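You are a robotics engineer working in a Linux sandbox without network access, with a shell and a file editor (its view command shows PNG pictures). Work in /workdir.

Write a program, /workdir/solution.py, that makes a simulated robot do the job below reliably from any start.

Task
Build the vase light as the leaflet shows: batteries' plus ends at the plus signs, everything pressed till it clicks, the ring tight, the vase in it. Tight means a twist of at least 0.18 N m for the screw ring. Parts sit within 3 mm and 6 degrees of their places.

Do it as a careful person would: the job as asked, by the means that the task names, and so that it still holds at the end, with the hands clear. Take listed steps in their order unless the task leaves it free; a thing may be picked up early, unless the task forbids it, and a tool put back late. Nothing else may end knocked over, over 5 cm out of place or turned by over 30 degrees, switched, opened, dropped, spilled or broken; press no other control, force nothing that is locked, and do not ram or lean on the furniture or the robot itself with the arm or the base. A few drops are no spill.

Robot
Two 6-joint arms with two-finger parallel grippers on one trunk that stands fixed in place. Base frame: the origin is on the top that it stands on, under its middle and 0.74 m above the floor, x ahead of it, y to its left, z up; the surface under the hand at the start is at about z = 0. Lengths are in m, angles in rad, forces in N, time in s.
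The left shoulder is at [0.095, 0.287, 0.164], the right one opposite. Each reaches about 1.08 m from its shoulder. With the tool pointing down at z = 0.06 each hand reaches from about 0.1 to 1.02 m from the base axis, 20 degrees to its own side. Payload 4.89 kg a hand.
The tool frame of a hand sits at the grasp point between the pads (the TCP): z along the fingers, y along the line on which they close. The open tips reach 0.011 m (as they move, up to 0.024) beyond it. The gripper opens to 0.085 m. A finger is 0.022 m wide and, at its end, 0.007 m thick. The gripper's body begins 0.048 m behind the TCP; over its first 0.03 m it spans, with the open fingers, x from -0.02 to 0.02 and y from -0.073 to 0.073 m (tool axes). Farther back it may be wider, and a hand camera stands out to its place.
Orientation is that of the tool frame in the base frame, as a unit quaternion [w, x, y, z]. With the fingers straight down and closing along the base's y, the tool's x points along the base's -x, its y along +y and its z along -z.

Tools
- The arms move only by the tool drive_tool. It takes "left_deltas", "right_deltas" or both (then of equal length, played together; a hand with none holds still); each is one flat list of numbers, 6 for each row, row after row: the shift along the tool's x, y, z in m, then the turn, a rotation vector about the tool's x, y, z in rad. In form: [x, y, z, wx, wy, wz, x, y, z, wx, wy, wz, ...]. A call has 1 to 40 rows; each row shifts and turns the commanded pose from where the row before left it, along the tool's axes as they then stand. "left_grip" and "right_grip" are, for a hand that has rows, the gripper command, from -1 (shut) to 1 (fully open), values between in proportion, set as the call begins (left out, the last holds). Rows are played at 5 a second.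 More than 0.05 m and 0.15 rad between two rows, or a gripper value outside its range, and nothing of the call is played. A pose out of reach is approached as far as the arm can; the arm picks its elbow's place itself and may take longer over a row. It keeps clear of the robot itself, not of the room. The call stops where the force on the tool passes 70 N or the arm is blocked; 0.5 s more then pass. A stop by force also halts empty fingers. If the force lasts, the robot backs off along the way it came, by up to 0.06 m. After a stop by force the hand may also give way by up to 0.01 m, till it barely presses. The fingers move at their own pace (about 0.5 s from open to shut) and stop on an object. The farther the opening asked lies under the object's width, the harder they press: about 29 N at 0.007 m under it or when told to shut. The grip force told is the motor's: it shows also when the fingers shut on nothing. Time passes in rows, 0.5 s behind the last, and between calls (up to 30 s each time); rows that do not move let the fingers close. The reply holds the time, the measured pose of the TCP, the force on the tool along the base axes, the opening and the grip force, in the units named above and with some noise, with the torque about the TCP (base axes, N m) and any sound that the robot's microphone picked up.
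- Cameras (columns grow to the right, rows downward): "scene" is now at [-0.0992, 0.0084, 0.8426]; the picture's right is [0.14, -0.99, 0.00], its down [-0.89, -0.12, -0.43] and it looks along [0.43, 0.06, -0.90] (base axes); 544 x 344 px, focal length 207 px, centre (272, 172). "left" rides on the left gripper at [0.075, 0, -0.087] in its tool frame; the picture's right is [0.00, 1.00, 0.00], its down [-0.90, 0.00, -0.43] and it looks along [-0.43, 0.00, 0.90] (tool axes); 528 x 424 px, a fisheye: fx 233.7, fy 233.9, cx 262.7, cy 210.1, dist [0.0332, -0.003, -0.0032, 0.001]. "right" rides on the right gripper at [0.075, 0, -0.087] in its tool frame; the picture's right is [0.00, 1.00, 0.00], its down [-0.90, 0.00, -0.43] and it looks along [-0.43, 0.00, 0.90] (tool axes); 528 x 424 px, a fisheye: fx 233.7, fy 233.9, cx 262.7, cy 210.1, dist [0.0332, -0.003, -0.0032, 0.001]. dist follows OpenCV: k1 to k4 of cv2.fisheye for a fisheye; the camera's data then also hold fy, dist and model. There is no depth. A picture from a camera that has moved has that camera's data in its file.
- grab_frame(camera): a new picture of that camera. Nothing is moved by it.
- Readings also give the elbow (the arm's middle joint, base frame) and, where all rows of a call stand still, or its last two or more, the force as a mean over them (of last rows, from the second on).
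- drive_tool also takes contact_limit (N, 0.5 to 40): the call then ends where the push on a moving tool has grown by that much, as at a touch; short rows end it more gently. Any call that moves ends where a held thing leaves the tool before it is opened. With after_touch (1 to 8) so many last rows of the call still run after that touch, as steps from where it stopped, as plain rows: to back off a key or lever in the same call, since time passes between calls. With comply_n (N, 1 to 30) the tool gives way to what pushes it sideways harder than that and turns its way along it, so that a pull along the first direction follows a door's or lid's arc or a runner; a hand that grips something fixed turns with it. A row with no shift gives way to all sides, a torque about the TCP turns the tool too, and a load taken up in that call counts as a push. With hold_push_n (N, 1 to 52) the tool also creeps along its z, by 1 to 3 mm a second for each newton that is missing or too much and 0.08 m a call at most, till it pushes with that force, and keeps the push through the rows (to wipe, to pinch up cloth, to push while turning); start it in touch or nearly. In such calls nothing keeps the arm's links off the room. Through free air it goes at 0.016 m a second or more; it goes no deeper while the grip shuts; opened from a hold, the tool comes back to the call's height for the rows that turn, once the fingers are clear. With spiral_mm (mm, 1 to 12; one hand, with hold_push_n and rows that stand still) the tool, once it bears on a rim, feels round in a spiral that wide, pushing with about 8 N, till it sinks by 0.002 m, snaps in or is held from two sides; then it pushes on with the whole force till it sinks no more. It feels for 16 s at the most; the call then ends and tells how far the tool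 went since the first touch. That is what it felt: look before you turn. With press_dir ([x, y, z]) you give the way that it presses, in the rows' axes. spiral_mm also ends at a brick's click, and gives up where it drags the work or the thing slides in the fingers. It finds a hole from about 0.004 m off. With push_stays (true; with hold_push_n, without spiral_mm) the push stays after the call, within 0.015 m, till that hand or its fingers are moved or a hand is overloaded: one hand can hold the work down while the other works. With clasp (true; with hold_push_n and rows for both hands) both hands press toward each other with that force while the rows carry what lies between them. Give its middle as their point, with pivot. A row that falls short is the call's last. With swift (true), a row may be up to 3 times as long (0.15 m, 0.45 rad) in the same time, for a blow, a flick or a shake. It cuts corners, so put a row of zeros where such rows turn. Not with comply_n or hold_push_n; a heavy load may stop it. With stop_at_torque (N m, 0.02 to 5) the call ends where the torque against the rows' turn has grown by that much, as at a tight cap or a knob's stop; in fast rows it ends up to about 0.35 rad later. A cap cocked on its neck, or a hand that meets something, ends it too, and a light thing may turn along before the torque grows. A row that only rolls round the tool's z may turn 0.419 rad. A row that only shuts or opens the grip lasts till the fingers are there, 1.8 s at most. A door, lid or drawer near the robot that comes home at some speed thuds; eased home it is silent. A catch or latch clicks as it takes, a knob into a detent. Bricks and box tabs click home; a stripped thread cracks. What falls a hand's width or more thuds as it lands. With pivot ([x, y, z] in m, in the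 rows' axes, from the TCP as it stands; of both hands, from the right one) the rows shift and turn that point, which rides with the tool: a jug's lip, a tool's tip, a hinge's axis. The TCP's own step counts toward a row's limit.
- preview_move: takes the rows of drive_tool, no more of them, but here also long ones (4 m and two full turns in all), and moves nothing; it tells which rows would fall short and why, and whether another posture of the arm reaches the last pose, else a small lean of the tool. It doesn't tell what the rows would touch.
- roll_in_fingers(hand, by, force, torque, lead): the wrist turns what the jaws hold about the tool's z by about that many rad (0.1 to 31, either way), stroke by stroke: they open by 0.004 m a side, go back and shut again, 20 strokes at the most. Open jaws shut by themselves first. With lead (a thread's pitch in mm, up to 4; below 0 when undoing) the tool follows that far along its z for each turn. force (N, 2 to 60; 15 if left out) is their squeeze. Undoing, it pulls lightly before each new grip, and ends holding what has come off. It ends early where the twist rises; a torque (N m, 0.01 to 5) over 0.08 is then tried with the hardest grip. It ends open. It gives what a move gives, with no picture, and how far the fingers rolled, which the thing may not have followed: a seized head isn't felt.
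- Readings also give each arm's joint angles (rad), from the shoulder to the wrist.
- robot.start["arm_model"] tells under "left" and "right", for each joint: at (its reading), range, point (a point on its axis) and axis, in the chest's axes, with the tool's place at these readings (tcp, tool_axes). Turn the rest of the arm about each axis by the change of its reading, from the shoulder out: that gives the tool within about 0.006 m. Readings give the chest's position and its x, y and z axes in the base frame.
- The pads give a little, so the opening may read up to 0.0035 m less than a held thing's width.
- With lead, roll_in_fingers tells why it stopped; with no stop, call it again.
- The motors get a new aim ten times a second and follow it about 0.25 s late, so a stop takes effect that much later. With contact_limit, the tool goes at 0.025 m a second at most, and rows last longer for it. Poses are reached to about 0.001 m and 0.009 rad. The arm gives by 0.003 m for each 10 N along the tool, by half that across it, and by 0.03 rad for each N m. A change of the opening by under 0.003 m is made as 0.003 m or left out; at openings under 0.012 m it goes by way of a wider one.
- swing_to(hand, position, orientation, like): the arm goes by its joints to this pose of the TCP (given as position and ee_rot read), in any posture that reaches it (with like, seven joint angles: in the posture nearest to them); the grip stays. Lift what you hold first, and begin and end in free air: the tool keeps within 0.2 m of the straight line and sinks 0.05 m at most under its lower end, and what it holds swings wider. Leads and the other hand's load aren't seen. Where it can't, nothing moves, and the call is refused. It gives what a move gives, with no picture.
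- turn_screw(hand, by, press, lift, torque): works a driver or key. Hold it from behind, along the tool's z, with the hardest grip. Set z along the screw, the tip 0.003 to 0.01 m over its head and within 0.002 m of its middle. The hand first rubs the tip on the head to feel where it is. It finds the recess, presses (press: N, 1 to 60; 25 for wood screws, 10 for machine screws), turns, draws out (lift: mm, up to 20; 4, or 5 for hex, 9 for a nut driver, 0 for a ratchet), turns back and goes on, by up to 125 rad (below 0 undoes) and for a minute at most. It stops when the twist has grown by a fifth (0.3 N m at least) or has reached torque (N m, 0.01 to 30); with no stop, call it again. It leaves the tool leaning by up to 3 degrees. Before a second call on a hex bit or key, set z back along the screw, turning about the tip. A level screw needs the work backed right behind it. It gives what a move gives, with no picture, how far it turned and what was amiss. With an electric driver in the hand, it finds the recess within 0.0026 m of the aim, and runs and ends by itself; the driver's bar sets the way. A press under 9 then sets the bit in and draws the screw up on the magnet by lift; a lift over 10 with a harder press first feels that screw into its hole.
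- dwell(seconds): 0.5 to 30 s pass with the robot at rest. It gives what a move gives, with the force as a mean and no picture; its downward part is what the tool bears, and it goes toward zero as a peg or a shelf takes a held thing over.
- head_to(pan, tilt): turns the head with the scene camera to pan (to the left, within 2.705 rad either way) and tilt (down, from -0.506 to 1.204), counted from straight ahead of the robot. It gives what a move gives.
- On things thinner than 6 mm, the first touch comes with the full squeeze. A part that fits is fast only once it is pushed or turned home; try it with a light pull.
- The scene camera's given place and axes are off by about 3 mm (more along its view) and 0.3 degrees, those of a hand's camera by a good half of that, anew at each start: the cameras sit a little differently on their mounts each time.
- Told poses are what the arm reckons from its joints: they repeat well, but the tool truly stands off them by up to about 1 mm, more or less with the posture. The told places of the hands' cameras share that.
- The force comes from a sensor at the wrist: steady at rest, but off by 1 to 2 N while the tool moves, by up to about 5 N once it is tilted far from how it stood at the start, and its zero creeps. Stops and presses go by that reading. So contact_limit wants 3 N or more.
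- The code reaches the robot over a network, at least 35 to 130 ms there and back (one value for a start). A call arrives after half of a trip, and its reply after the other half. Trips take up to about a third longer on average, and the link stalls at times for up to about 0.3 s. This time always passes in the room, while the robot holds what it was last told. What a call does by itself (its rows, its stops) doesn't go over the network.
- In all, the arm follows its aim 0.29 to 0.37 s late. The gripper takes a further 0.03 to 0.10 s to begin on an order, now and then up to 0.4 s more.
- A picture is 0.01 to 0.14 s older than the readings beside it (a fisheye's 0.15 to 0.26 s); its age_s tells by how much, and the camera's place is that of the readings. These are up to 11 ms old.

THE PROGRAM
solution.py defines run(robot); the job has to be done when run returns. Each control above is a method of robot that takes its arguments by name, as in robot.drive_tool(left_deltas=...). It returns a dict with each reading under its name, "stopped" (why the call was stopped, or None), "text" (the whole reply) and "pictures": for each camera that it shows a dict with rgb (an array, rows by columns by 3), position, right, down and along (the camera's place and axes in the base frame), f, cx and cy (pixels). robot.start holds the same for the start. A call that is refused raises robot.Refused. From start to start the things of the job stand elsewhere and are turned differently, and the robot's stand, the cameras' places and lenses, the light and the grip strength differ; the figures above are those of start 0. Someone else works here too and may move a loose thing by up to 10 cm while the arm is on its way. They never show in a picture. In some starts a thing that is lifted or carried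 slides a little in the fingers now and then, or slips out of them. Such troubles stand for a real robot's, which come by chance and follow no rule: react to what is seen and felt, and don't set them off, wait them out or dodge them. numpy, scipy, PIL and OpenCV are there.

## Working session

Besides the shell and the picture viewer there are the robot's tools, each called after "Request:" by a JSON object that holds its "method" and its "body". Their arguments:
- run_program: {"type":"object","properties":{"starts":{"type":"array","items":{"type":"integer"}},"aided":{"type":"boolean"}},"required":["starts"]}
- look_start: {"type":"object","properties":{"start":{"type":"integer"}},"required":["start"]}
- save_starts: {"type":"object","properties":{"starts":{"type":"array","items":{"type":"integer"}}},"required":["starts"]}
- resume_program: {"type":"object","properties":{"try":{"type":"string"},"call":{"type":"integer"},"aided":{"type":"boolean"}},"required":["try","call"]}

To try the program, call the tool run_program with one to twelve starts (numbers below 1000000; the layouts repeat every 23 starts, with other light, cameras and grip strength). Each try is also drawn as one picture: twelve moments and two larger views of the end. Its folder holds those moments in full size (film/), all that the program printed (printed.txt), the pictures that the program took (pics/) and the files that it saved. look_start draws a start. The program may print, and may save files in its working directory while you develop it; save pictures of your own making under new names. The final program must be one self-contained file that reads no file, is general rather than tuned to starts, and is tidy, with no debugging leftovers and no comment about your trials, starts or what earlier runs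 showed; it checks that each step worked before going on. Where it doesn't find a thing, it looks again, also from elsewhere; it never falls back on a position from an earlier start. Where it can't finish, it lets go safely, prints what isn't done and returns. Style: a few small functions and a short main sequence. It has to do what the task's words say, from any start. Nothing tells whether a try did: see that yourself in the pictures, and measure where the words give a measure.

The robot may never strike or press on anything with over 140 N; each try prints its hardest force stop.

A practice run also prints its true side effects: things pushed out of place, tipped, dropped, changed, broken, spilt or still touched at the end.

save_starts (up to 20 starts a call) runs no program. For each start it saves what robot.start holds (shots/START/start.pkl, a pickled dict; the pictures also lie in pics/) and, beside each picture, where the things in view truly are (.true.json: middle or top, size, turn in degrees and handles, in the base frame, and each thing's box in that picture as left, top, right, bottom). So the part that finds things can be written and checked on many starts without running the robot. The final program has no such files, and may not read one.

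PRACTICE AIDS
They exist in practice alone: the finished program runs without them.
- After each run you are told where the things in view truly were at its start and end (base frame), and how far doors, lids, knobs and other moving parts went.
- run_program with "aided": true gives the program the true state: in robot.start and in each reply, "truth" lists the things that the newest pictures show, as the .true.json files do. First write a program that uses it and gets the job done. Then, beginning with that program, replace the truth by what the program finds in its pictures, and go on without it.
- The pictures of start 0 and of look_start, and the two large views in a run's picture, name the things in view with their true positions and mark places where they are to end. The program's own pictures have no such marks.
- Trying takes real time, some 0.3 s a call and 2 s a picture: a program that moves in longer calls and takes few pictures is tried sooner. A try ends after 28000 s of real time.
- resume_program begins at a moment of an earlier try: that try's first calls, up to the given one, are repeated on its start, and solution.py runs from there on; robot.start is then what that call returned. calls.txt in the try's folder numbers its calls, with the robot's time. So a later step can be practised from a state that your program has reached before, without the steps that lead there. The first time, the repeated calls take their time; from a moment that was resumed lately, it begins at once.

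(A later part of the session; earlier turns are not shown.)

```bash
cd /workdir; cat src/a_head.py src/b_kit.py src/c_body.py
```

```text
"""Builds the vase light: batteries, cover, lamp puck, diffuser cap, screw ring, knob and vase.

The hands' cameras find each part by its colours and its outline. The arm that gets at it takes it, feels it
into its place and presses or screws it home. A part that was moved or has fallen is looked for anew.

Lengths are in m, angles in rad, forces in N. A pose is a 4 x 4 matrix in the base frame; a
thing's own frame lies under its middle, with x along its length.
"""
from copy import copy
from dataclasses import dataclass, replace
from functools import cache, cached_property, partial
from itertools import product

import cv2
import numpy as np
from numpy.linalg import inv, norm
from scipy.ndimage import map_coordinates
from scipy.sparse.csgraph import dijkstra
from scipy.spatial import ConvexHull
from scipy.spatial.distance import cdist
from scipy.spatial.transform import Rotation


class Trouble(Exception):
    """A step did not work."""


# ---------------------------------------------------------------------------- poses

RANDOM = np.random.default_rng(0)
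UP = np.array([0.0, 0.0, 1.0])
TOOL_DOWN = np.diag([-1.0, 1.0, -1.0, 1.0])


def frame(position, rotation):
    result = np.zeros(rotation.shape[:-2] + (4, 4))
    result[..., :3, :3], result[..., :3, 3], result[..., 3, 3] = rotation, position, 1.0
    return result


def pose(x=0.0, y=0.0, z=0.0, yaw=0.0, pitch=0.0):
    return frame([x, y, z], Rotation.from_euler("ZY", [yaw, pitch]).as_matrix())


def spins(count):
    return np.array([pose(yaw=yaw) for yaw in np.linspace(0, 2 * np.pi, count, endpoint=False)])


def transformed(by, points):
    return points @ np.swapaxes(by[..., :3, :3], -1, -2) + by[..., None, :3, 3]


def step_between(a, b):
    """The shift and the rotation vector that lead from pose a to pose b, along a's axes."""
    change = inv(a) @ b
    return np.concatenate([change[..., :3, 3], Rotation.from_matrix(change[..., :3, :3]).as_rotvec()], -1)


def stepped(a, step):
    return a @ frame(step[..., :3], Rotation.from_rotvec(step[..., 3:]).as_matrix())


def line(a, b, spacing=0.04):
    """Poses along the straight way from a to b, without a."""
    step = step_between(a, b)
    count = int(max(norm(step[:3]) / spacing, norm(step[3:]) / 0.14)) + 1
    return stepped(a, np.outer(np.arange(1, count + 1) / count, step))


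def is_aslant(place):
    return place[2, 2] < 0.995


def apart(a, b):
    return norm(a[:2, 3] - b[:2, 3])

# ---------------------------------------------------------------------------- the kit

@dataclass(frozen=True)
class Part:
    name: str
    size: tuple             # length, width, height
    corner: float           # radius of the outline's corners
    grip_at: tuple          # where the TCP stands to hold it
    handle: tuple           # length and width of what the fingers close on
    seat: tuple = ()        # x, y, z and yaw of its place, in the plinth's frame
    rests: float = 0        # how high over its place it rests before it is pressed or screwed in
    tipped: float = 0       # 1 if it lies on its side, with x pointing to its top; 2 if it stands on its head

    @property
    def kind(self):
        return self.name.split()[-1]

    @property
    def clicks(self):
        return self.kind in ("battery", "cover", "puck", "knob")

    @property
    def is_round(self):
        return self.size[0] == self.size[1]

    @property
    def forms(self):
        """The part upright, and in each of the ways that it can lie after a fall."""
        return FORMS[self.name]

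    def width_in(self, grip):
        return norm(grip[:2, 1] * self.handle)

    def opening_for(self, grip):
        return self.width_in(grip) + 0.013

    def on(self, plinth):
        return plinth @ pose(*self.seat)

    def block(self, place):
        return place, self.size, self.corner


def tipped(part, quarters):
    """A round part after a fall by so many quarter turns."""
    width, _, height = part.size
    if quarters == 1:
        part = replace(part, size=(height, width, width), corner=0.003, handle=(height, width))
    return replace(part, grip_at=(0, 0, max(part.size[2], 0.031) / 2 + 0.016), tipped=quarters)


def turned_up(part, form):
    """The frame of a less tipped form in that of a fallen part."""
    return pose(z=part.size[2] / 2, pitch=(part.tipped - form.tipped) * np.pi / 2) @ pose(z=-form.size[2] / 2)


COLLAR, SHAFT, BAY = (0.062, 0.012), (0.012, -0.036), (-0.052, 0.012)
BAY_SIZE = (0.08, 0.0537, 0.018)
PLINTH = Part("plinth", (0.2, 0.11, 0.03), 0.008, (*COLLAR, 0.054), (0.051, 0.051))
# A battery's x points to its plus end.
BATTERY = Part("first battery", (0.05, 0.014, 0.014), 0, (0, 0, 0.028), (0.05, 0.014),
               (-0.068, 0.0126, 0.012, np.pi / 2), 0.004)
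SECOND_BATTERY = replace(BATTERY, name="second battery", seat=(-0.036, 0.0126, 0.012, np.pi / 2))
COVER = Part("battery cover", (0.086, 0.061, 0.019), 0.004, (0, 0, 0.032), (0.03, 0.014), (*BAY, 0.027), 0.0015)
PUCK = Part("lamp puck", (0.032, 0.032, 0.023), 0.016, (0, 0, 0.037), (0.032, 0.032), (*COLLAR, 0.03), 0.009)
CAP = Part("diffuser cap", (0.041, 0.041, 0.015), 0.0205, (0, 0, 0.026), (0.041, 0.041), (*COLLAR, 0.042))
RING = Part("screw ring", (0.056, 0.056, 0.032), 0.028, (0, 0, 0.028), (0.055, 0.055), (*COLLAR, 0.036), 0.004)
KNOB = Part("dimmer knob", (0.022, 0.022, 0.017), 0.011, (0, 0, 0.027), (0.021, 0.021), (*SHAFT, 0.03), 0.0015)
VASE = Part("vase", (0.056, 0.056, 0.115), 0.028, (0, 0, 0.11), (0.034, 0.034), (*COLLAR, 0.06))
STEPS = [BATTERY, SECOND_BATTERY, COVER, PUCK, CAP, RING, KNOB, VASE]
FORMS = {part.name: [part] for part in (PLINTH, BATTERY, SECOND_BATTERY)}
FORMS |= {part.name: [part, tipped(part, 1), tipped(part, 2)] for part in (PUCK, CAP, RING, KNOB)}
FORMS[COVER.name] = [COVER, replace(COVER, grip_at=(0, 0, 0.029), handle=COVER.size[:2], tipped=2)]
FORMS[VASE.name] = [VASE, replace(tipped(VASE, 1), grip_at=(-0.015, 0, 0.038))]
# Stood on its end and leaning over this far, the cover tips the right way up when it is let go.
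LEANING_COVER = replace(COVER, size=(0.1, 0.061, 0.086), tipped=0.88)
THREAD_PITCH, THREAD_ANGLE = 0.002, 4 * np.pi
IN_HOLDER = 0.008   # how high the batteries lie in their holder
ON_HOLDER = 0.011   # how high the holder is
ON_PLINTH = 0.009   # what lies higher than this lies on the plinth
LEAFLET_LEAN = pose(pitch=0.52)


# ---------------------------------------------------------------------------- the robot's shape

SIDE = {"left": 1, "right": -1}
UPPER_ARM, FOREARM, WRIST_STEP, WRIST_ASIDE, HAND_LENGTH = 0.425, 0.392, 0.1, 0.134, 0.242
FINGERTIPS = 0.024  # how far the shut fingers reach beyond the TCP
# Joints are counted as: heading, lift, elbow, and the hand's pitch, tilt and roll.
JOINT_LOW = np.array([-2.9, -1.5, 0.3, -1.0, -1.0, -2.9])
JOINT_HIGH = np.array([2.9, 1.8, 2.73, 1.0, 1.0, 2.9])
JOINT_COST = np.array([1.0, 0.8, 0.6, 0.5, 0.5, 0.3])
# Groups of an arm's spheres.
COLUMN, TRUNK, LINKS, WRIST, HAND = slice(0, 3), slice(0, 13), slice(3, 31), slice(20, 35), slice(24, None)


def shoulder_of(hand):
    return np.array([0.06, 0.42 * SIDE[hand], 0.164])


def joints_at(hand, tools):
    """The joints, elbow up, that reach these poses of the TCP; NaN where there are none."""
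    wrist = tools[..., :3, 3] - HAND_LENGTH * tools[..., :3, 2] - shoulder_of(hand)
    with np.errstate(invalid="ignore"):
        out = np.sqrt(wrist[..., 0] ** 2 + wrist[..., 1] ** 2 - WRIST_ASIDE ** 2)
        heading = np.angle((wrist[..., 0] + 1j * wrist[..., 1]) * (np.nan_to_num(out) + 1j * SIDE[hand] * WRIST_ASIDE))
        turned = Rotation.from_euler("z", -heading) * Rotation.from_matrix((tools @ TOOL_DOWN)[..., :3, :3])
        pitch, tilt, roll = turned.as_euler("YXZ").T
        ahead, above = out - WRIST_STEP * np.cos(pitch), wrist[..., 2] + WRIST_STEP * np.sin(pitch)
        elbow = np.arccos((ahead ** 2 + above ** 2 - UPPER_ARM ** 2 - FOREARM ** 2) / (2 * UPPER_ARM * FOREARM))
    lift = np.arctan2(ahead, above) - np.arctan2(FOREARM * np.sin(elbow), UPPER_ARM + FOREARM * np.cos(elbow))
    return np.stack([heading, lift, elbow, pitch, tilt, roll], -1)


def hand_spheres(opening, load):
    """Rows of x, y, z and radius that cover the gripper, its camera and its load, in the tool's frame."""
    spheres = [(0, 0, z, 0.042) for z in (-0.26, -0.22, -0.18, -0.14, -0.1)]
    spheres += [(0.075, 0, -0.1, 0.028), (0.04, 0, -0.115, 0.025), (-0.04, 0, -0.125, 0.025)]
    for side in (-1, 1):
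        pad = side * opening / 2
        spheres += [(0, side * 0.052, -0.064, 0.022), (0, pad + side * 0.016, -0.035, 0.018),
                    (0, pad + side * 0.004, -0.008, 0.013), (0, pad + side * 0.002, 0.012, 0.012)]
    if load:
        radius = max(load.size[:2]) / 2
        spheres += [(0, 0, load.grip_at[2] - share * load.size[2], radius) for share in (0.3, 0.6)]
    return np.array(spheres)


def arm_shape(hand, joints, opening=0.085, load=None):
    """For each row of joints: the TCP's pose, and spheres that cover the whole arm."""
    heading, lift, elbow, pitch = (joints[:, i, None] for i in range(4))
    ahead = np.hstack([np.cos(heading), np.sin(heading), 0 * heading])
    inward = SIDE[hand] * np.cross(ahead, UP)
    shoulder = shoulder_of(hand) + 0 * ahead
    bend = shoulder + UPPER_ARM * (ahead * np.sin(lift) + UP * np.cos(lift))
    wrist = bend + FOREARM * (ahead * np.sin(lift + elbow) + UP * np.cos(lift + elbow))
    knee = wrist + WRIST_ASIDE * inward
    flange = knee + WRIST_STEP * (ahead * np.cos(pitch) - UP * np.sin(pitch))
    turned = Rotation.from_euler("z", joints[:, 0]) * Rotation.from_euler("YXZ", joints[:, 3:])
    axes = turned.as_matrix() @ TOOL_DOWN[:3, :3]
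    tools = frame(flange + HAND_LENGTH * axes[..., 2], axes)
    links = [(shoulder - 0.13 * UP, shoulder, 0.064, 3),
             (shoulder + 0.05 * inward, shoulder + 0.158 * inward, 0.06, 3),
             (shoulder + 0.138 * inward, bend + 0.138 * inward, 0.054, 7),
             (bend + 0.03 * inward, bend + 0.16 * inward, 0.06, 3),
             (bend, wrist + 0.09 * (wrist - bend), 0.043, 8),
             (wrist - 0.03 * inward, knee, 0.042, 4),
             (knee, flange, 0.042, 3)]
    covers = hand_spheres(opening, load)
    centres = [np.linspace(a, b, count, axis=1) for a, b, _, count in links] + [transformed(tools, covers[:, :3])]
    radii = np.concatenate([[radius] * count for *_, radius, count in links] + [covers[:, 3]])
    return tools, np.dstack([np.hstack(centres), np.tile(radii, (len(joints), 1))])


def gap_to_spheres(spheres, others):
    """For each set of spheres, the smallest gap to the others (one set for all, or one for each)."""
    a, b = spheres[..., :3], others[..., :3]
    squared = (a * a).sum(-1)[..., None] + (b * b).sum(-1)[..., None, :] - 2 * a @ np.swapaxes(b, -1, -2)
    return (np.sqrt(np.abs(squared)) - spheres[..., 3, None] - others[..., None, :, 3]).min((-1, -2))


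def gap_to_blocks(spheres, blocks):
    """The same for blocks, each given by the pose of its foot, its size and its corner radius."""
    gap = np.full(len(spheres), np.inf)
    for foot, size, corner in blocks:
        half = np.array(size) / 2
        outside = np.abs(transformed(inv(foot), spheres[..., :3]) - half * UP) - half + [corner, corner, 0]
        sideways = norm(np.maximum(outside[..., :2], 0), axis=-1) - corner
        distance = np.hypot(np.maximum(sideways, 0), np.maximum(outside[..., 2], 0))
        gap = np.minimum(gap, (distance - spheres[..., 3]).min(-1))
    return gap


def is_over(place, block):
    foot, size, _ = block
    return (abs(step_between(foot, place)[:2]) < np.array(size[:2]) / 2).all()


CAMERA_POST = [(pose(), (0.095, 0.095, 0.09), 0.047),
               (pose(-0.025, 0, 0.085), (0.2, 0.056, 0.018), 0.0),
               (pose(0, 0, 0.1, pitch=-0.24), (0.05, 0.04, 0.28), 0.02),
               (pose(-0.07, 0, 0.35, pitch=-0.1), (0.07, 0.05, 0.6), 0.025)]
```

```bash
cd /workdir; cat src/d_see.py
```

```text
# ---------------------------------------------------------------------------- how things look

# The middle and the spread of each colour, as logarithms of brightness, red/green and green/blue over the table's.
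COLOURS = {"wood": ((-0.1, 0.0, 0.0), (0.3, 0.035, 0.05)),
           "walnut": ((-0.6, 0.06, -0.11), (0.35, 0.05, 0.055)),
           "grey": ((-0.5, -0.17, -0.29), (0.7, 0.06, 0.08)),
           "slate": ((-0.9, -0.17, -0.31), (0.3, 0.05, 0.07)),
           "dark": ((-0.8, -0.05, -0.1), (0.35, 0.2, 0.25)),
           "shade": ((-0.3, -0.14, -0.24), (0.2, 0.05, 0.07)),
           "white": ((0.35, -0.15, -0.27), (0.25, 0.04, 0.06)),
           "cream": ((0.25, -0.11, -0.17), (0.18, 0.03, 0.045)),
           "yellow": ((0.34, 0.01, 0.8), (0.2, 0.06, 0.35)),
           "brass": ((-0.35, 0.12, 0.85), (0.5, 0.07, 0.32)),
           "orange": ((-0.08, 0.43, 0.62), (0.25, 0.13, 0.42)),
           "green": ((-0.3, -0.85, -0.05), (0.5, 0.25, 0.15))}


def slab(length, width, corner, *heights, at=(0, 0)):
    """Points round a rectangle with rounded corners, at each of the heights."""
    angles = (np.arange(48) + 0.5) * np.pi / 24
    ways = np.c_[np.cos(angles), np.sin(angles)]
    outline = corner * ways + np.sign(ways) * [length / 2 - corner, width / 2 - corner] + at
    return np.vstack([np.insert(outline, 2, z, axis=1) for z in heights])


def lathe(*profile, at=(0, 0)):
    """Points on a round body, given by pairs of radius and height."""
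    return np.vstack([slab(2 * radius, 2 * radius, radius, z, at=at) for radius, z in profile])


def block_solid(foot, size, corner, margin=0.0):
    return transformed(foot, slab(size[0] + margin, size[1] + margin, corner, *np.linspace(-margin, size[2], 5)))


def rod(start, end):
    """The upper half of a stretch of a battery."""
    points = transformed(pose(z=0.007, pitch=np.pi / 2), lathe((0.0069, start), (0.0069, end)))
    return points[points[:, 2] > 0.0045]


VASE_BODY = lathe((0.0222, 0.016), (0.0262, 0.028), (0.0282, 0.04), (0.0277, 0.048), (0.0245, 0.06), (0.0186, 0.075),
                  (0.012, 0.099))
# A shape is a list of convex solids, each with its colour if it has a sure one.
SHAPES = {
    "plinth": [("walnut", slab(0.1992, 0.1096, 0.008, 0.0, 0.029)),
               ("grey", slab(*BAY_SIZE[:2], 0, 0.029, at=BAY)),
               (None, lathe((0.0229, 0.029), (0.0229, 0.0402), at=COLLAR)),
               (None, lathe((0.0172, 0.0402), at=COLLAR))],
    "battery": [("green", rod(-0.0244, 0.0085)), ("white", rod(0.0085, 0.0228))],
    "cover": [("slate", slab(0.0854, 0.0608, 0.004, 0.0052))],
    "puck": [("white", lathe((0.0158, 0.021))), ("yellow", lathe((0.0067, 0.0228)))],
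    "cap": [("white", lathe((0.0204, 0.0), (0.0204, 0.014)))],
    "ring": [("brass", lathe((0.0272, 0.0), (0.0272, 0.0316))), (None, lathe((0.0134, 0.0225)))],
    "knob": [("cream", lathe((0.0109, 0.0), (0.0108, 0.0119), (0.0086, 0.0148)))],
    "vase": [("orange", VASE_BODY)],
}
# Where a part looks different after a fall: by its kind and by how it is tipped.
SHAPES |= {
    ("cover", 2): [("slate", slab(0.0854, 0.0608, 0.004, 0.0045))],
    ("puck", 1): [("grey", lathe((0.0158, 0.0), (0.0158, 0.021)))],
    ("puck", 2): [("grey", lathe((0.0158, 0.0)))],
    ("cap", 2): [("shade", lathe((0.0204, 0.0), (0.0204, 0.014)))],
    ("ring", 1): SHAPES["ring"][:1],
    ("knob", 2): SHAPES["knob"] + [("dark", lathe((0.0031, 0.0)))],
}
# What a match with the upturned shape counts against one with the upright shape, which has the same outline.
UPTURNED_WEIGHT = {"puck": 0.85, "cap": 1.7, "ring": 1.03, "knob": 2.4}
OPEN_FINGERS = [np.vstack([slab(0.0198, 0.0068, 0, -0.0261, 0.0098, at=(0, side * 0.0453)),
                           [[0.0099, side * 0.0535, z] for z in (-0.0261, -0.0037)]]) for side in (-1, 1)]
BALL = lathe(*[(np.cos(angle), np.sin(angle)) for angle in np.linspace(-1.4, 1.4, 9)])[::3]


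def gripper_solids(opening):
    fingers = [slab(0.025, 0.15, 0, -0.05, 0.024, at=(0, side * (opening / 2 + 0.0745))) for side in (-1, 1)]
    return [slab(0.044, 0.2, 0, -0.06, -0.047), *fingers]


def solids_of(part):
    solids = SHAPES.get((part.kind, part.tipped), SHAPES[part.kind])
    return [(colour, transformed(turned_up(part, part.forms[0]), points)) for colour, points in solids]


def shapes_of(part, fitted=()):
    """The solids of a part, and those of each part fitted on it."""
    placed = [(part, pose())] + [(other, pose(*other.seat)) for other in fitted if other.kind != "battery"]
    return [[transformed(place, points) for _, points in solids_of(each)] for each, place in placed]


@cache
def marks_of(part):
    """For each of a part's colours, points that show it from above; the last ones lie on the table round it."""
    solids = solids_of(part)
    height = solids[0][1][:, 2].max()
    margin = 0.004 + 0.35 * height
    spots = RANDOM.uniform(-1, 1, (30000, 2)) * (np.array(part.size[:2]) / 2 + 2 * margin)
    sides = [ConvexHull(points[:, :2]).equations.T for _, points in solids]
    inside = np.array([-(np.insert(spots, 2, 1, axis=1) @ lines).max(1) for lines in sides])
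    marks = [(colour, spots[(inside[k] > 0.002) & (inside[k + 1:] < -0.003).all(0)], np.percentile(points[:, 2], 75))
             for k, (colour, points) in enumerate(solids) if colour]
    marks.append(("wood", spots[abs(inside.max(0) + margin) < 0.001], height / 2))
    return [(colour, np.insert(chosen[:40], 2, z, axis=1)) for colour, chosen, z in marks]


# ---------------------------------------------------------------------------- pictures

CELL = 0.005
TABLE_GRID = np.insert(np.dstack(np.mgrid[-0.5:1.1:CELL, -1.0:1.3:CELL]), 2, 0.0, axis=2)


def cells_of(points):
    return tuple(np.round((points[..., :2] - TABLE_GRID[0, 0, :2]) / CELL).astype(int).T)


def blurred(image, sigma):
    return cv2.GaussianBlur(image.astype(np.float32), (0, 0), sigma)


def told_camera(shot):
    axes = np.array([shot["right"], shot["down"], shot["along"]]).T
    return frame(shot["position"], Rotation.from_matrix(axes).as_matrix())


class Picture:
    """One picture, with the camera's pose and a mask of the pixels that none of the screening solids covers."""

    def __init__(self, shot, camera, screens=()):
        self.shot, self.camera = shot, camera
        self.rgb = blurred(shot["rgb"], 0.7)
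        rows, columns = np.indices(self.rgb.shape[:2])
        self.open = np.float32(np.hypot(columns - shot["cx"], rows - shot["cy"]) < (255 if "dist" in shot else np.inf))
        for points in screens:
            self.hide(self.open, points)

    def pixels(self, points):
        x, y, z = np.moveaxis(transformed(inv(self.camera), points), -1, 0)
        shot = self.shot
        if "dist" in shot:
            angle = np.minimum(np.arctan2(np.hypot(x, y), z), 1.7)
            scale = angle * np.polyval([*shot["dist"][::-1], 1], angle ** 2) / (np.hypot(x, y) + 1e-12)
        else:
            scale = 1 / np.maximum(z, 0.01)
        focal = [shot["f"], shot.get("fy", shot["f"])]
        return np.stack([x * scale, y * scale], -1) * focal + [shot["cx"] - 0.5, shot["cy"] - 0.5]

    def at_height(self, place, height):
        """The pose, moved along the line of sight to this height."""
        sight = (place - self.camera)[:3, 3]
        return pose(*sight[:2] * (height - place[2, 3]) / sight[2], height - place[2, 3]) @ place

    def sample(self, image, points):
        """The image's values where these points (rows by columns by 3) appear; 0 outside of it."""
        return cv2.remap(image, self.pixels(points).astype(np.float32), None, cv2.INTER_LINEAR)

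    def outline(self, points):
        """Points on a convex solid, a few pixels apart, that make its outline in this picture."""
        sights = points - self.camera[:3, 3]
        middle = (sights / norm(sights, axis=1)[:, None]).mean(0)
        flat = sights @ np.linalg.svd(middle[None])[2][1:].T / np.maximum(sights @ middle, 1e-4)[:, None]
        hull = cv2.convexHull(np.float32(flat), returnPoints=False)[:, 0]
        corners = points[np.append(hull, hull[0])]
        along = np.append(0, np.cumsum(norm(np.diff(self.pixels(corners), axis=0), axis=1)))
        stops = np.linspace(0, along[-1], int(np.clip(along[-1] / 3, 16, 300)), endpoint=False)
        return np.stack([np.interp(stops, along, axis) for axis in corners.T], -1)

    def hide(self, mask, points):
        points = points[transformed(inv(self.camera), points)[:, 2] > 0.01]
        if len(points) > 8:
            cv2.fillPoly(mask, [np.int32(np.round(self.pixels(self.outline(points)).clip(-5000, 5000)))], 0)

    def without(self, solids):
        """The same picture with these solids screening it, too."""
        other = copy(self)
        other.open = self.open.copy()
        for points in solids:
            self.hide(other.open, points)
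        return other

    @cached_property
    def shows(self):
        """For each colour, how well each pixel agrees with it; light and cast are taken from the bare table nearby."""
        red, green, blue = np.log(blurred(self.shot["rgb"], 1.0) + 4).transpose(2, 0, 1)
        colour = np.dstack([(red + green) / 2, red - green, green - blue])
        nearby = norm(TABLE_GRID - self.camera[:3, 3] * [1, 1, 0], axis=2) < 0.2 + 0.6 * self.camera[2, 3]
        below = self.sample(colour, TABLE_GRID)[nearby & (self.sample(self.open, TABLE_GRID) == 1)]
        warm = below[below[:, 1:].sum(1) > np.percentile(below[:, 1:].sum(1), 80) - 0.15]
        local = typical = np.median(warm[warm[:, 0] > np.percentile(warm[:, 0], 70) - 0.4], axis=0)
        for spread in ([0.6, 0.1, 0.13], [0.35, 0.08, 0.11]):
            wood = (norm((colour - local) / spread, axis=2) < 1) * self.open
            weighted = np.dstack([colour, self.open]) * wood[..., None]
            small = cv2.resize(weighted, None, fx=0.125, fy=0.125, interpolation=cv2.INTER_AREA)
            small = blurred(small, 2.5) + 0.05 * blurred(small, 8) + 1e-4 * np.append(typical, 1)
            local = cv2.resize(small[..., :3] / small[..., 3:], wood.shape[::-1])
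        return {name: np.float32(1 / (1 + (norm((colour - local - middle) / spread, axis=2) / 2) ** 6))
                for name, (middle, spread) in COLOURS.items()}

    def map_of(self, colour, height=0.0):
        return self.sample(self.shows[colour] * self.open, TABLE_GRID + height * UP)

    def likeness(self, marks, places):
        """How well the picture agrees with the marks at each pose, from 0 to 1; what is hidden counts half."""
        scores = []
        for colour, points in marks:
            image = np.dstack([self.shows[colour] * self.open, self.open])
            shown, free = np.vstack([self.sample(image, transformed(some, points)).mean(1)
                                     for some in np.array_split(places, len(places) // 20000 + 1)]).T
            scores.append((shown + 0.04) / (free + 0.08))
        return np.prod(scores, 0) ** (1 / len(marks))

    def in_view(self, part, place):
        """The share of the part's marks that are open to view, if the camera looks down on it."""
        marks = transformed(place, np.vstack([points for _, points in marks_at(part, place[2, 3])]))
        return self.sample(self.open, marks[None]).mean() * (apart(place, self.camera) < self.camera[2, 3])

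    def centred(self, colour, points, place, steps):
        """The pose, one of the steps away, at which the solid's outline best fences in its colour."""
        image = self.shows[colour] * self.open
        rim = transformed(inv(place), self.outline(transformed(place, points)))
        outward = 0.003 * (rim - points.mean(0)) / norm(rim - points.mean(0), axis=1)[:, None]
        inner, outer = (self.sample(image, transformed(place @ steps, rim + way * outward)).mean(1) for way in (-1, 1))
        return place @ steps[np.argmax(inner - outer > (inner - outer).max() - 0.01)]

    def edges_near(self, points, free, reach):
        """For a solid's outline where it is free: rows of its point, the edge's pixel, normal and steepness."""
        ring = self.outline(points)
        at = self.pixels(ring)
        normals = (np.roll(at, 1, 0) - np.roll(at, -1, 0))[:, ::-1] * [1, -1]
        normals /= norm(normals, axis=1)[:, None] + 1e-9
        offsets = np.arange(-reach, reach + 0.1, 0.2)
        across = (at[:, None] + offsets[:, None] * normals[:, None]).T[::-1]
        profile = np.stack([map_coordinates(self.rgb[..., c], across, prefilter=False) for c in range(3)], -1)
        slope = np.gradient(profile, offsets, axis=0)
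        change = np.dstack([np.cross(profile, slope) / norm(profile.mean(0) + 1, axis=1)[:, None], 0.2 * slope])
        steep = norm(np.roll(change, 1, 1) + change + np.roll(change, -1, 1), axis=2)   # hue counts, shading hardly
        best = offsets[np.argmax(steep * np.exp(-0.1 * (offsets[:, None] / reach) ** 2), 0)]
        at_foot = ring[:, 2] < points[:, 2].min() + 0.1 * np.ptp(points[:, 2]) - 1e-4   # shadows blur the edge there
        rows = np.c_[ring, at + best[:, None] * normals, normals, steep.max(0) * (abs(best) < reach - 0.1)]
        return rows[~at_foot & map_coordinates(free, across, order=0).all(0)]

    def match_edges(self, shapes, place, reach):
        """The same for shapes at this pose, of which the later ones hide the earlier ones."""
        free, found = self.open.copy(), []
        for shape in reversed(shapes):
            found += [self.edges_near(transformed(place, points), free, reach) for points in shape]
            self.hide(free, transformed(place, np.vstack(shape)))
        return np.vstack(found)

    def fit(self, shapes, place, give):
        """Steps the pose, each way by about give, till the outlines lie on edges; also gives the share that does."""
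        ways = np.diag(give)[np.array(give) > 0]
        values, unit = np.zeros(len(ways)), np.eye(len(ways))
        for reach in (7, 4, 2):
            matched_at = stepped(place, values @ ways)
            edges = self.match_edges(shapes, matched_at, reach)
            is_edge = edges[:, 7] > 2

            def misses(values):
                points = transformed(stepped(place, values @ ways) @ inv(matched_at), edges[:, :3])
                return ((self.pixels(points) - edges[:, 3:5]) * edges[:, 5:7]).sum(1)

            slopes = np.array([misses(values + 0.01 * one) - misses(values) for one in unit]) / 0.01
            for _ in range(5):
                miss = misses(values)
                weighted = slopes * is_edge / (1 + (4 * miss / reach) ** 2)
                values = values - np.linalg.solve(weighted @ slopes.T + unit, weighted @ miss + values)
        return stepped(place, values @ ways), (is_edge & (abs(misses(values)) < 1)).sum() / max(len(edges), 12)


@cache
def nudges(turn):
    """Small steps on the table, the smallest first."""
    shifts = np.linspace(-0.012, 0.012, 11)
    yaws = np.unique(np.linspace(-turn, turn, 7))
    grid = sorted(product(shifts, shifts, yaws), key=lambda step: norm(np.multiply(step, [1, 1, 0.05])))
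    return np.array([pose(x, y, yaw=yaw) for x, y, yaw in grid])


def candidates(spots, turns):
    return (frame(spots, np.tile(np.eye(3), (len(spots), 1, 1)))[:, None] @ turns).reshape(-1, 4, 4)


def sureness(find):
    return find[0]


def marks_at(part, height):
    return marks_of(part)[:-1] if height > ON_PLINTH else marks_of(part)


def find_part(picture, part, guess, fitted=()):
    """How sure the picture is, from 0 to 1, that the part stands near the guess, and its pose there."""
    shapes, marks = shapes_of(part, fitted), marks_at(part, guess[2, 3])
    raised, turn = guess[2, 3] > ON_PLINTH, 0 if part.is_round else 0.12
    finds = []
    for place in (guess.copy(), picture.centred(*solids_of(part)[0], guess, nudges(turn))):
        if part.kind == "battery" and not raised and picture.camera[2, 3] < 0.2:  # in its holder, or on the table
            height = picture.fit(shapes, place, [0.004, 0.004, 0.004, 0, 0, turn])[0][2, 3]
            place[2, 3] = IN_HOLDER * (height > IN_HOLDER / 2)
        place, support = picture.fit(shapes, place, [0.004, 0.004, 0.003 * raised, 0, 0, turn])
        finds.append((support * picture.likeness(marks, place[None])[0], place))
    return max(finds, key=sureness)


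def find_form(picture, part, guesses):
    """Like find_part, from close above, for a part that may lie any way up; also gives its form."""
    if part.kind == "cover":
        return find_cover(picture, guesses[0])
    finds = [(*find_part(picture, form, guess @ turn), form)
             for guess in guesses for form in part.forms for turn in spins(1 if form.is_round else 12)]
    return max(finds, key=lambda find: find[0] * UPTURNED_WEIGHT[part.kind] ** (find[2].tipped == 2)
               + 0.04 * (find[2] == part and abs(step_between(guesses[0], find[1])[5]) < 1))


def find_cover(picture, guess):
    """The same for the cover, which may also lean on something; its upper side is told by the handle's shadow."""
    give = [0.004, 0.004, 0.006, 0.15, 0.15, 0.12]
    fits = [picture.fit(shapes_of(COVER), picture.at_height(guess, height), give) for height in (0, 0.015, 0.03)]
    place, sure = picture.fit(shapes_of(COVER), max(fits, key=lambda fit: fit[1])[0], give)
    face = transformed(place, np.insert(np.dstack(np.mgrid[-0.03:0.03:0.001, -0.02:0.02:0.001]), 2, 0.005, axis=2))
    light = np.log(picture.sample(picture.rgb, face).sum(2) + 1)
    sure *= picture.likeness(marks_of(COVER)[:1], place[None])[0]
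    contrast = np.std((blurred(light, 1.5) - blurred(light, 4))[5:-5, 5:-5])
    form = COVER.forms[0 if contrast > 0.022 else 1]
    place = place @ pose(z=-0.009 * (form != COVER))
    if not is_aslant(place):
        place = pose(*place[:2, 3], place[2, 3] * (place[2, 3] > 0.004), np.arctan2(place[1, 0], place[0, 0]))
    return sure, place, form


def best_guess(picture, part, height, taken):
    """Where at this height under the camera, outside of the taken blocks, the part's colours show best; or None."""
    marks = marks_at(part, height)
    shown = blurred(picture.map_of(marks[0][0], height + marks[0][1][0, 2]), 0.2 * part.size[1] / CELL) > 0.25
    lies_on = "walnut" if height > ON_PLINTH else "wood"
    ground = blurred(picture.map_of(lies_on, height), 0.6 * part.size[0] / CELL) > 0.2
    steeply = norm(TABLE_GRID[..., :2] - picture.camera[:2, 3], axis=2) < 0.9 * picture.camera[2, 3]
    stride = 1 if part.size[0] < 0.06 else 2
    spots = TABLE_GRID[::stride, ::stride][(shown & ground & steeply)[::stride, ::stride]] + height * UP
    spots = spots[gap_to_blocks(np.insert(spots + 0.005 * UP, 3, 0, axis=1)[:, None], taken) > 0.003]
    if len(spots):
        tries = candidates(spots, spins(1 if part.is_round else 36))
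        scores = picture.likeness(marks, tries)
        if scores.max() > 0.5:
            return tries[scores.argmax()]
    return None


def find_load(picture, part, tool, held):
    """The pose of a held part in the tool's frame, now that it may have slid down or, if it is the vase, tipped."""
    shapes = [[transformed(held, points) for points in shapes_of(part)[0]]]
    slides = np.arange(part.grip_at[2], part.size[2] + FINGERTIPS - 0.004, 0.005) - held[2, 3]
    fits = [picture.fit(shapes, tool @ pose(z=z), [0.0005, 0, 0.004, 0.04 * (part == VASE), 0, 0]) for z in slides]
    moved, support = max(fits, key=lambda fit: fit[1] - 0.1 * (abs(step_between(tool, fit[0])[2]) > 0.0025))
    step = step_between(tool, moved)
    return stepped(pose(), step * (abs(step) > [1, 1, 0.0025, 0.012, 1, 1]) * (support > 0.58)) @ held


def find_table(picture):
    """The pose of the table's far left corner; x points away from the robot, y to the left."""
    wood = np.uint8(picture.map_of("wood") > 0.5)
    wood = cv2.morphologyEx(cv2.medianBlur(wood, 3), cv2.MORPH_OPEN, np.ones((9, 9), np.uint8))
    _, labels, stats, _ = cv2.connectedComponentsWithStats(wood)
    points = TABLE_GRID[(stats[labels, cv2.CC_STAT_AREA] > 800) & (wood > 0)][::5, :2]
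    if len(points) < 1000:
        raise Trouble("the table is not seen")
    yaws = np.radians(np.arange(-70, 70, 0.5))
    yaw = yaws[np.argmin([np.ptp(points @ [np.cos(yaw), np.sin(yaw)]) for yaw in yaws])]
    return pose(yaw=yaw) @ pose(*(points @ pose(yaw=yaw)[:2, :2]).max(0))


def find_leaflet(picture, table):
    """The pose of the middle of the leaflet's foot, x pointing to its back."""
    def on_sheet(across, up):
        return transformed(LEAFLET_LEAN, np.array([[0, y, z] for y in across for z in up]))

    along = np.linspace(-0.2, 0.2, 30)
    marks = [("white", on_sheet(along, [0.01])), ("white", on_sheet([-0.203, 0.203], np.linspace(0.01, 0.2, 12))),
             ("wood", on_sheet(along, [-0.015])), ("wood", on_sheet([-0.226, 0.226], np.linspace(-0.01, 0.06, 8)))]
    at_foot = (blurred(picture.map_of("white"), 3) > 0.15) & (blurred(picture.map_of("wood"), 3) > 0.2)
    turns = np.array([frame([0, 0, 0], table[:3, :3]) @ pose(yaw=yaw) for yaw in np.linspace(-0.5, 0.5, 21)])
    tries = candidates(TABLE_GRID[::2, ::2][at_foot[::2, ::2]], turns)
    scores = picture.likeness(marks, tries)
    if scores.max() < 0.5:
        raise Trouble("the leaflet is not seen")
    return tries[scores.argmax()]


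def find_mount(shot, told):
    """How sure the picture is of where the open fingers show, and from that the camera's pose in the tool's frame."""
    picture = Picture(shot, np.eye(4))
    fingers = [transformed(inv(told), points) for points in OPEN_FINGERS]
    fits = [picture.fit([fingers], pose(0, y, z), [0.001, 0.001, 0.002, 0.002, 0.002, 0.002])
            for y, z in [(0, 0), (-0.002, 0), (0.002, 0), (0, -0.003), (0, 0.003)]]
    step, support = max(fits, key=lambda fit: fit[1])
    return support, told @ inv(step)
```

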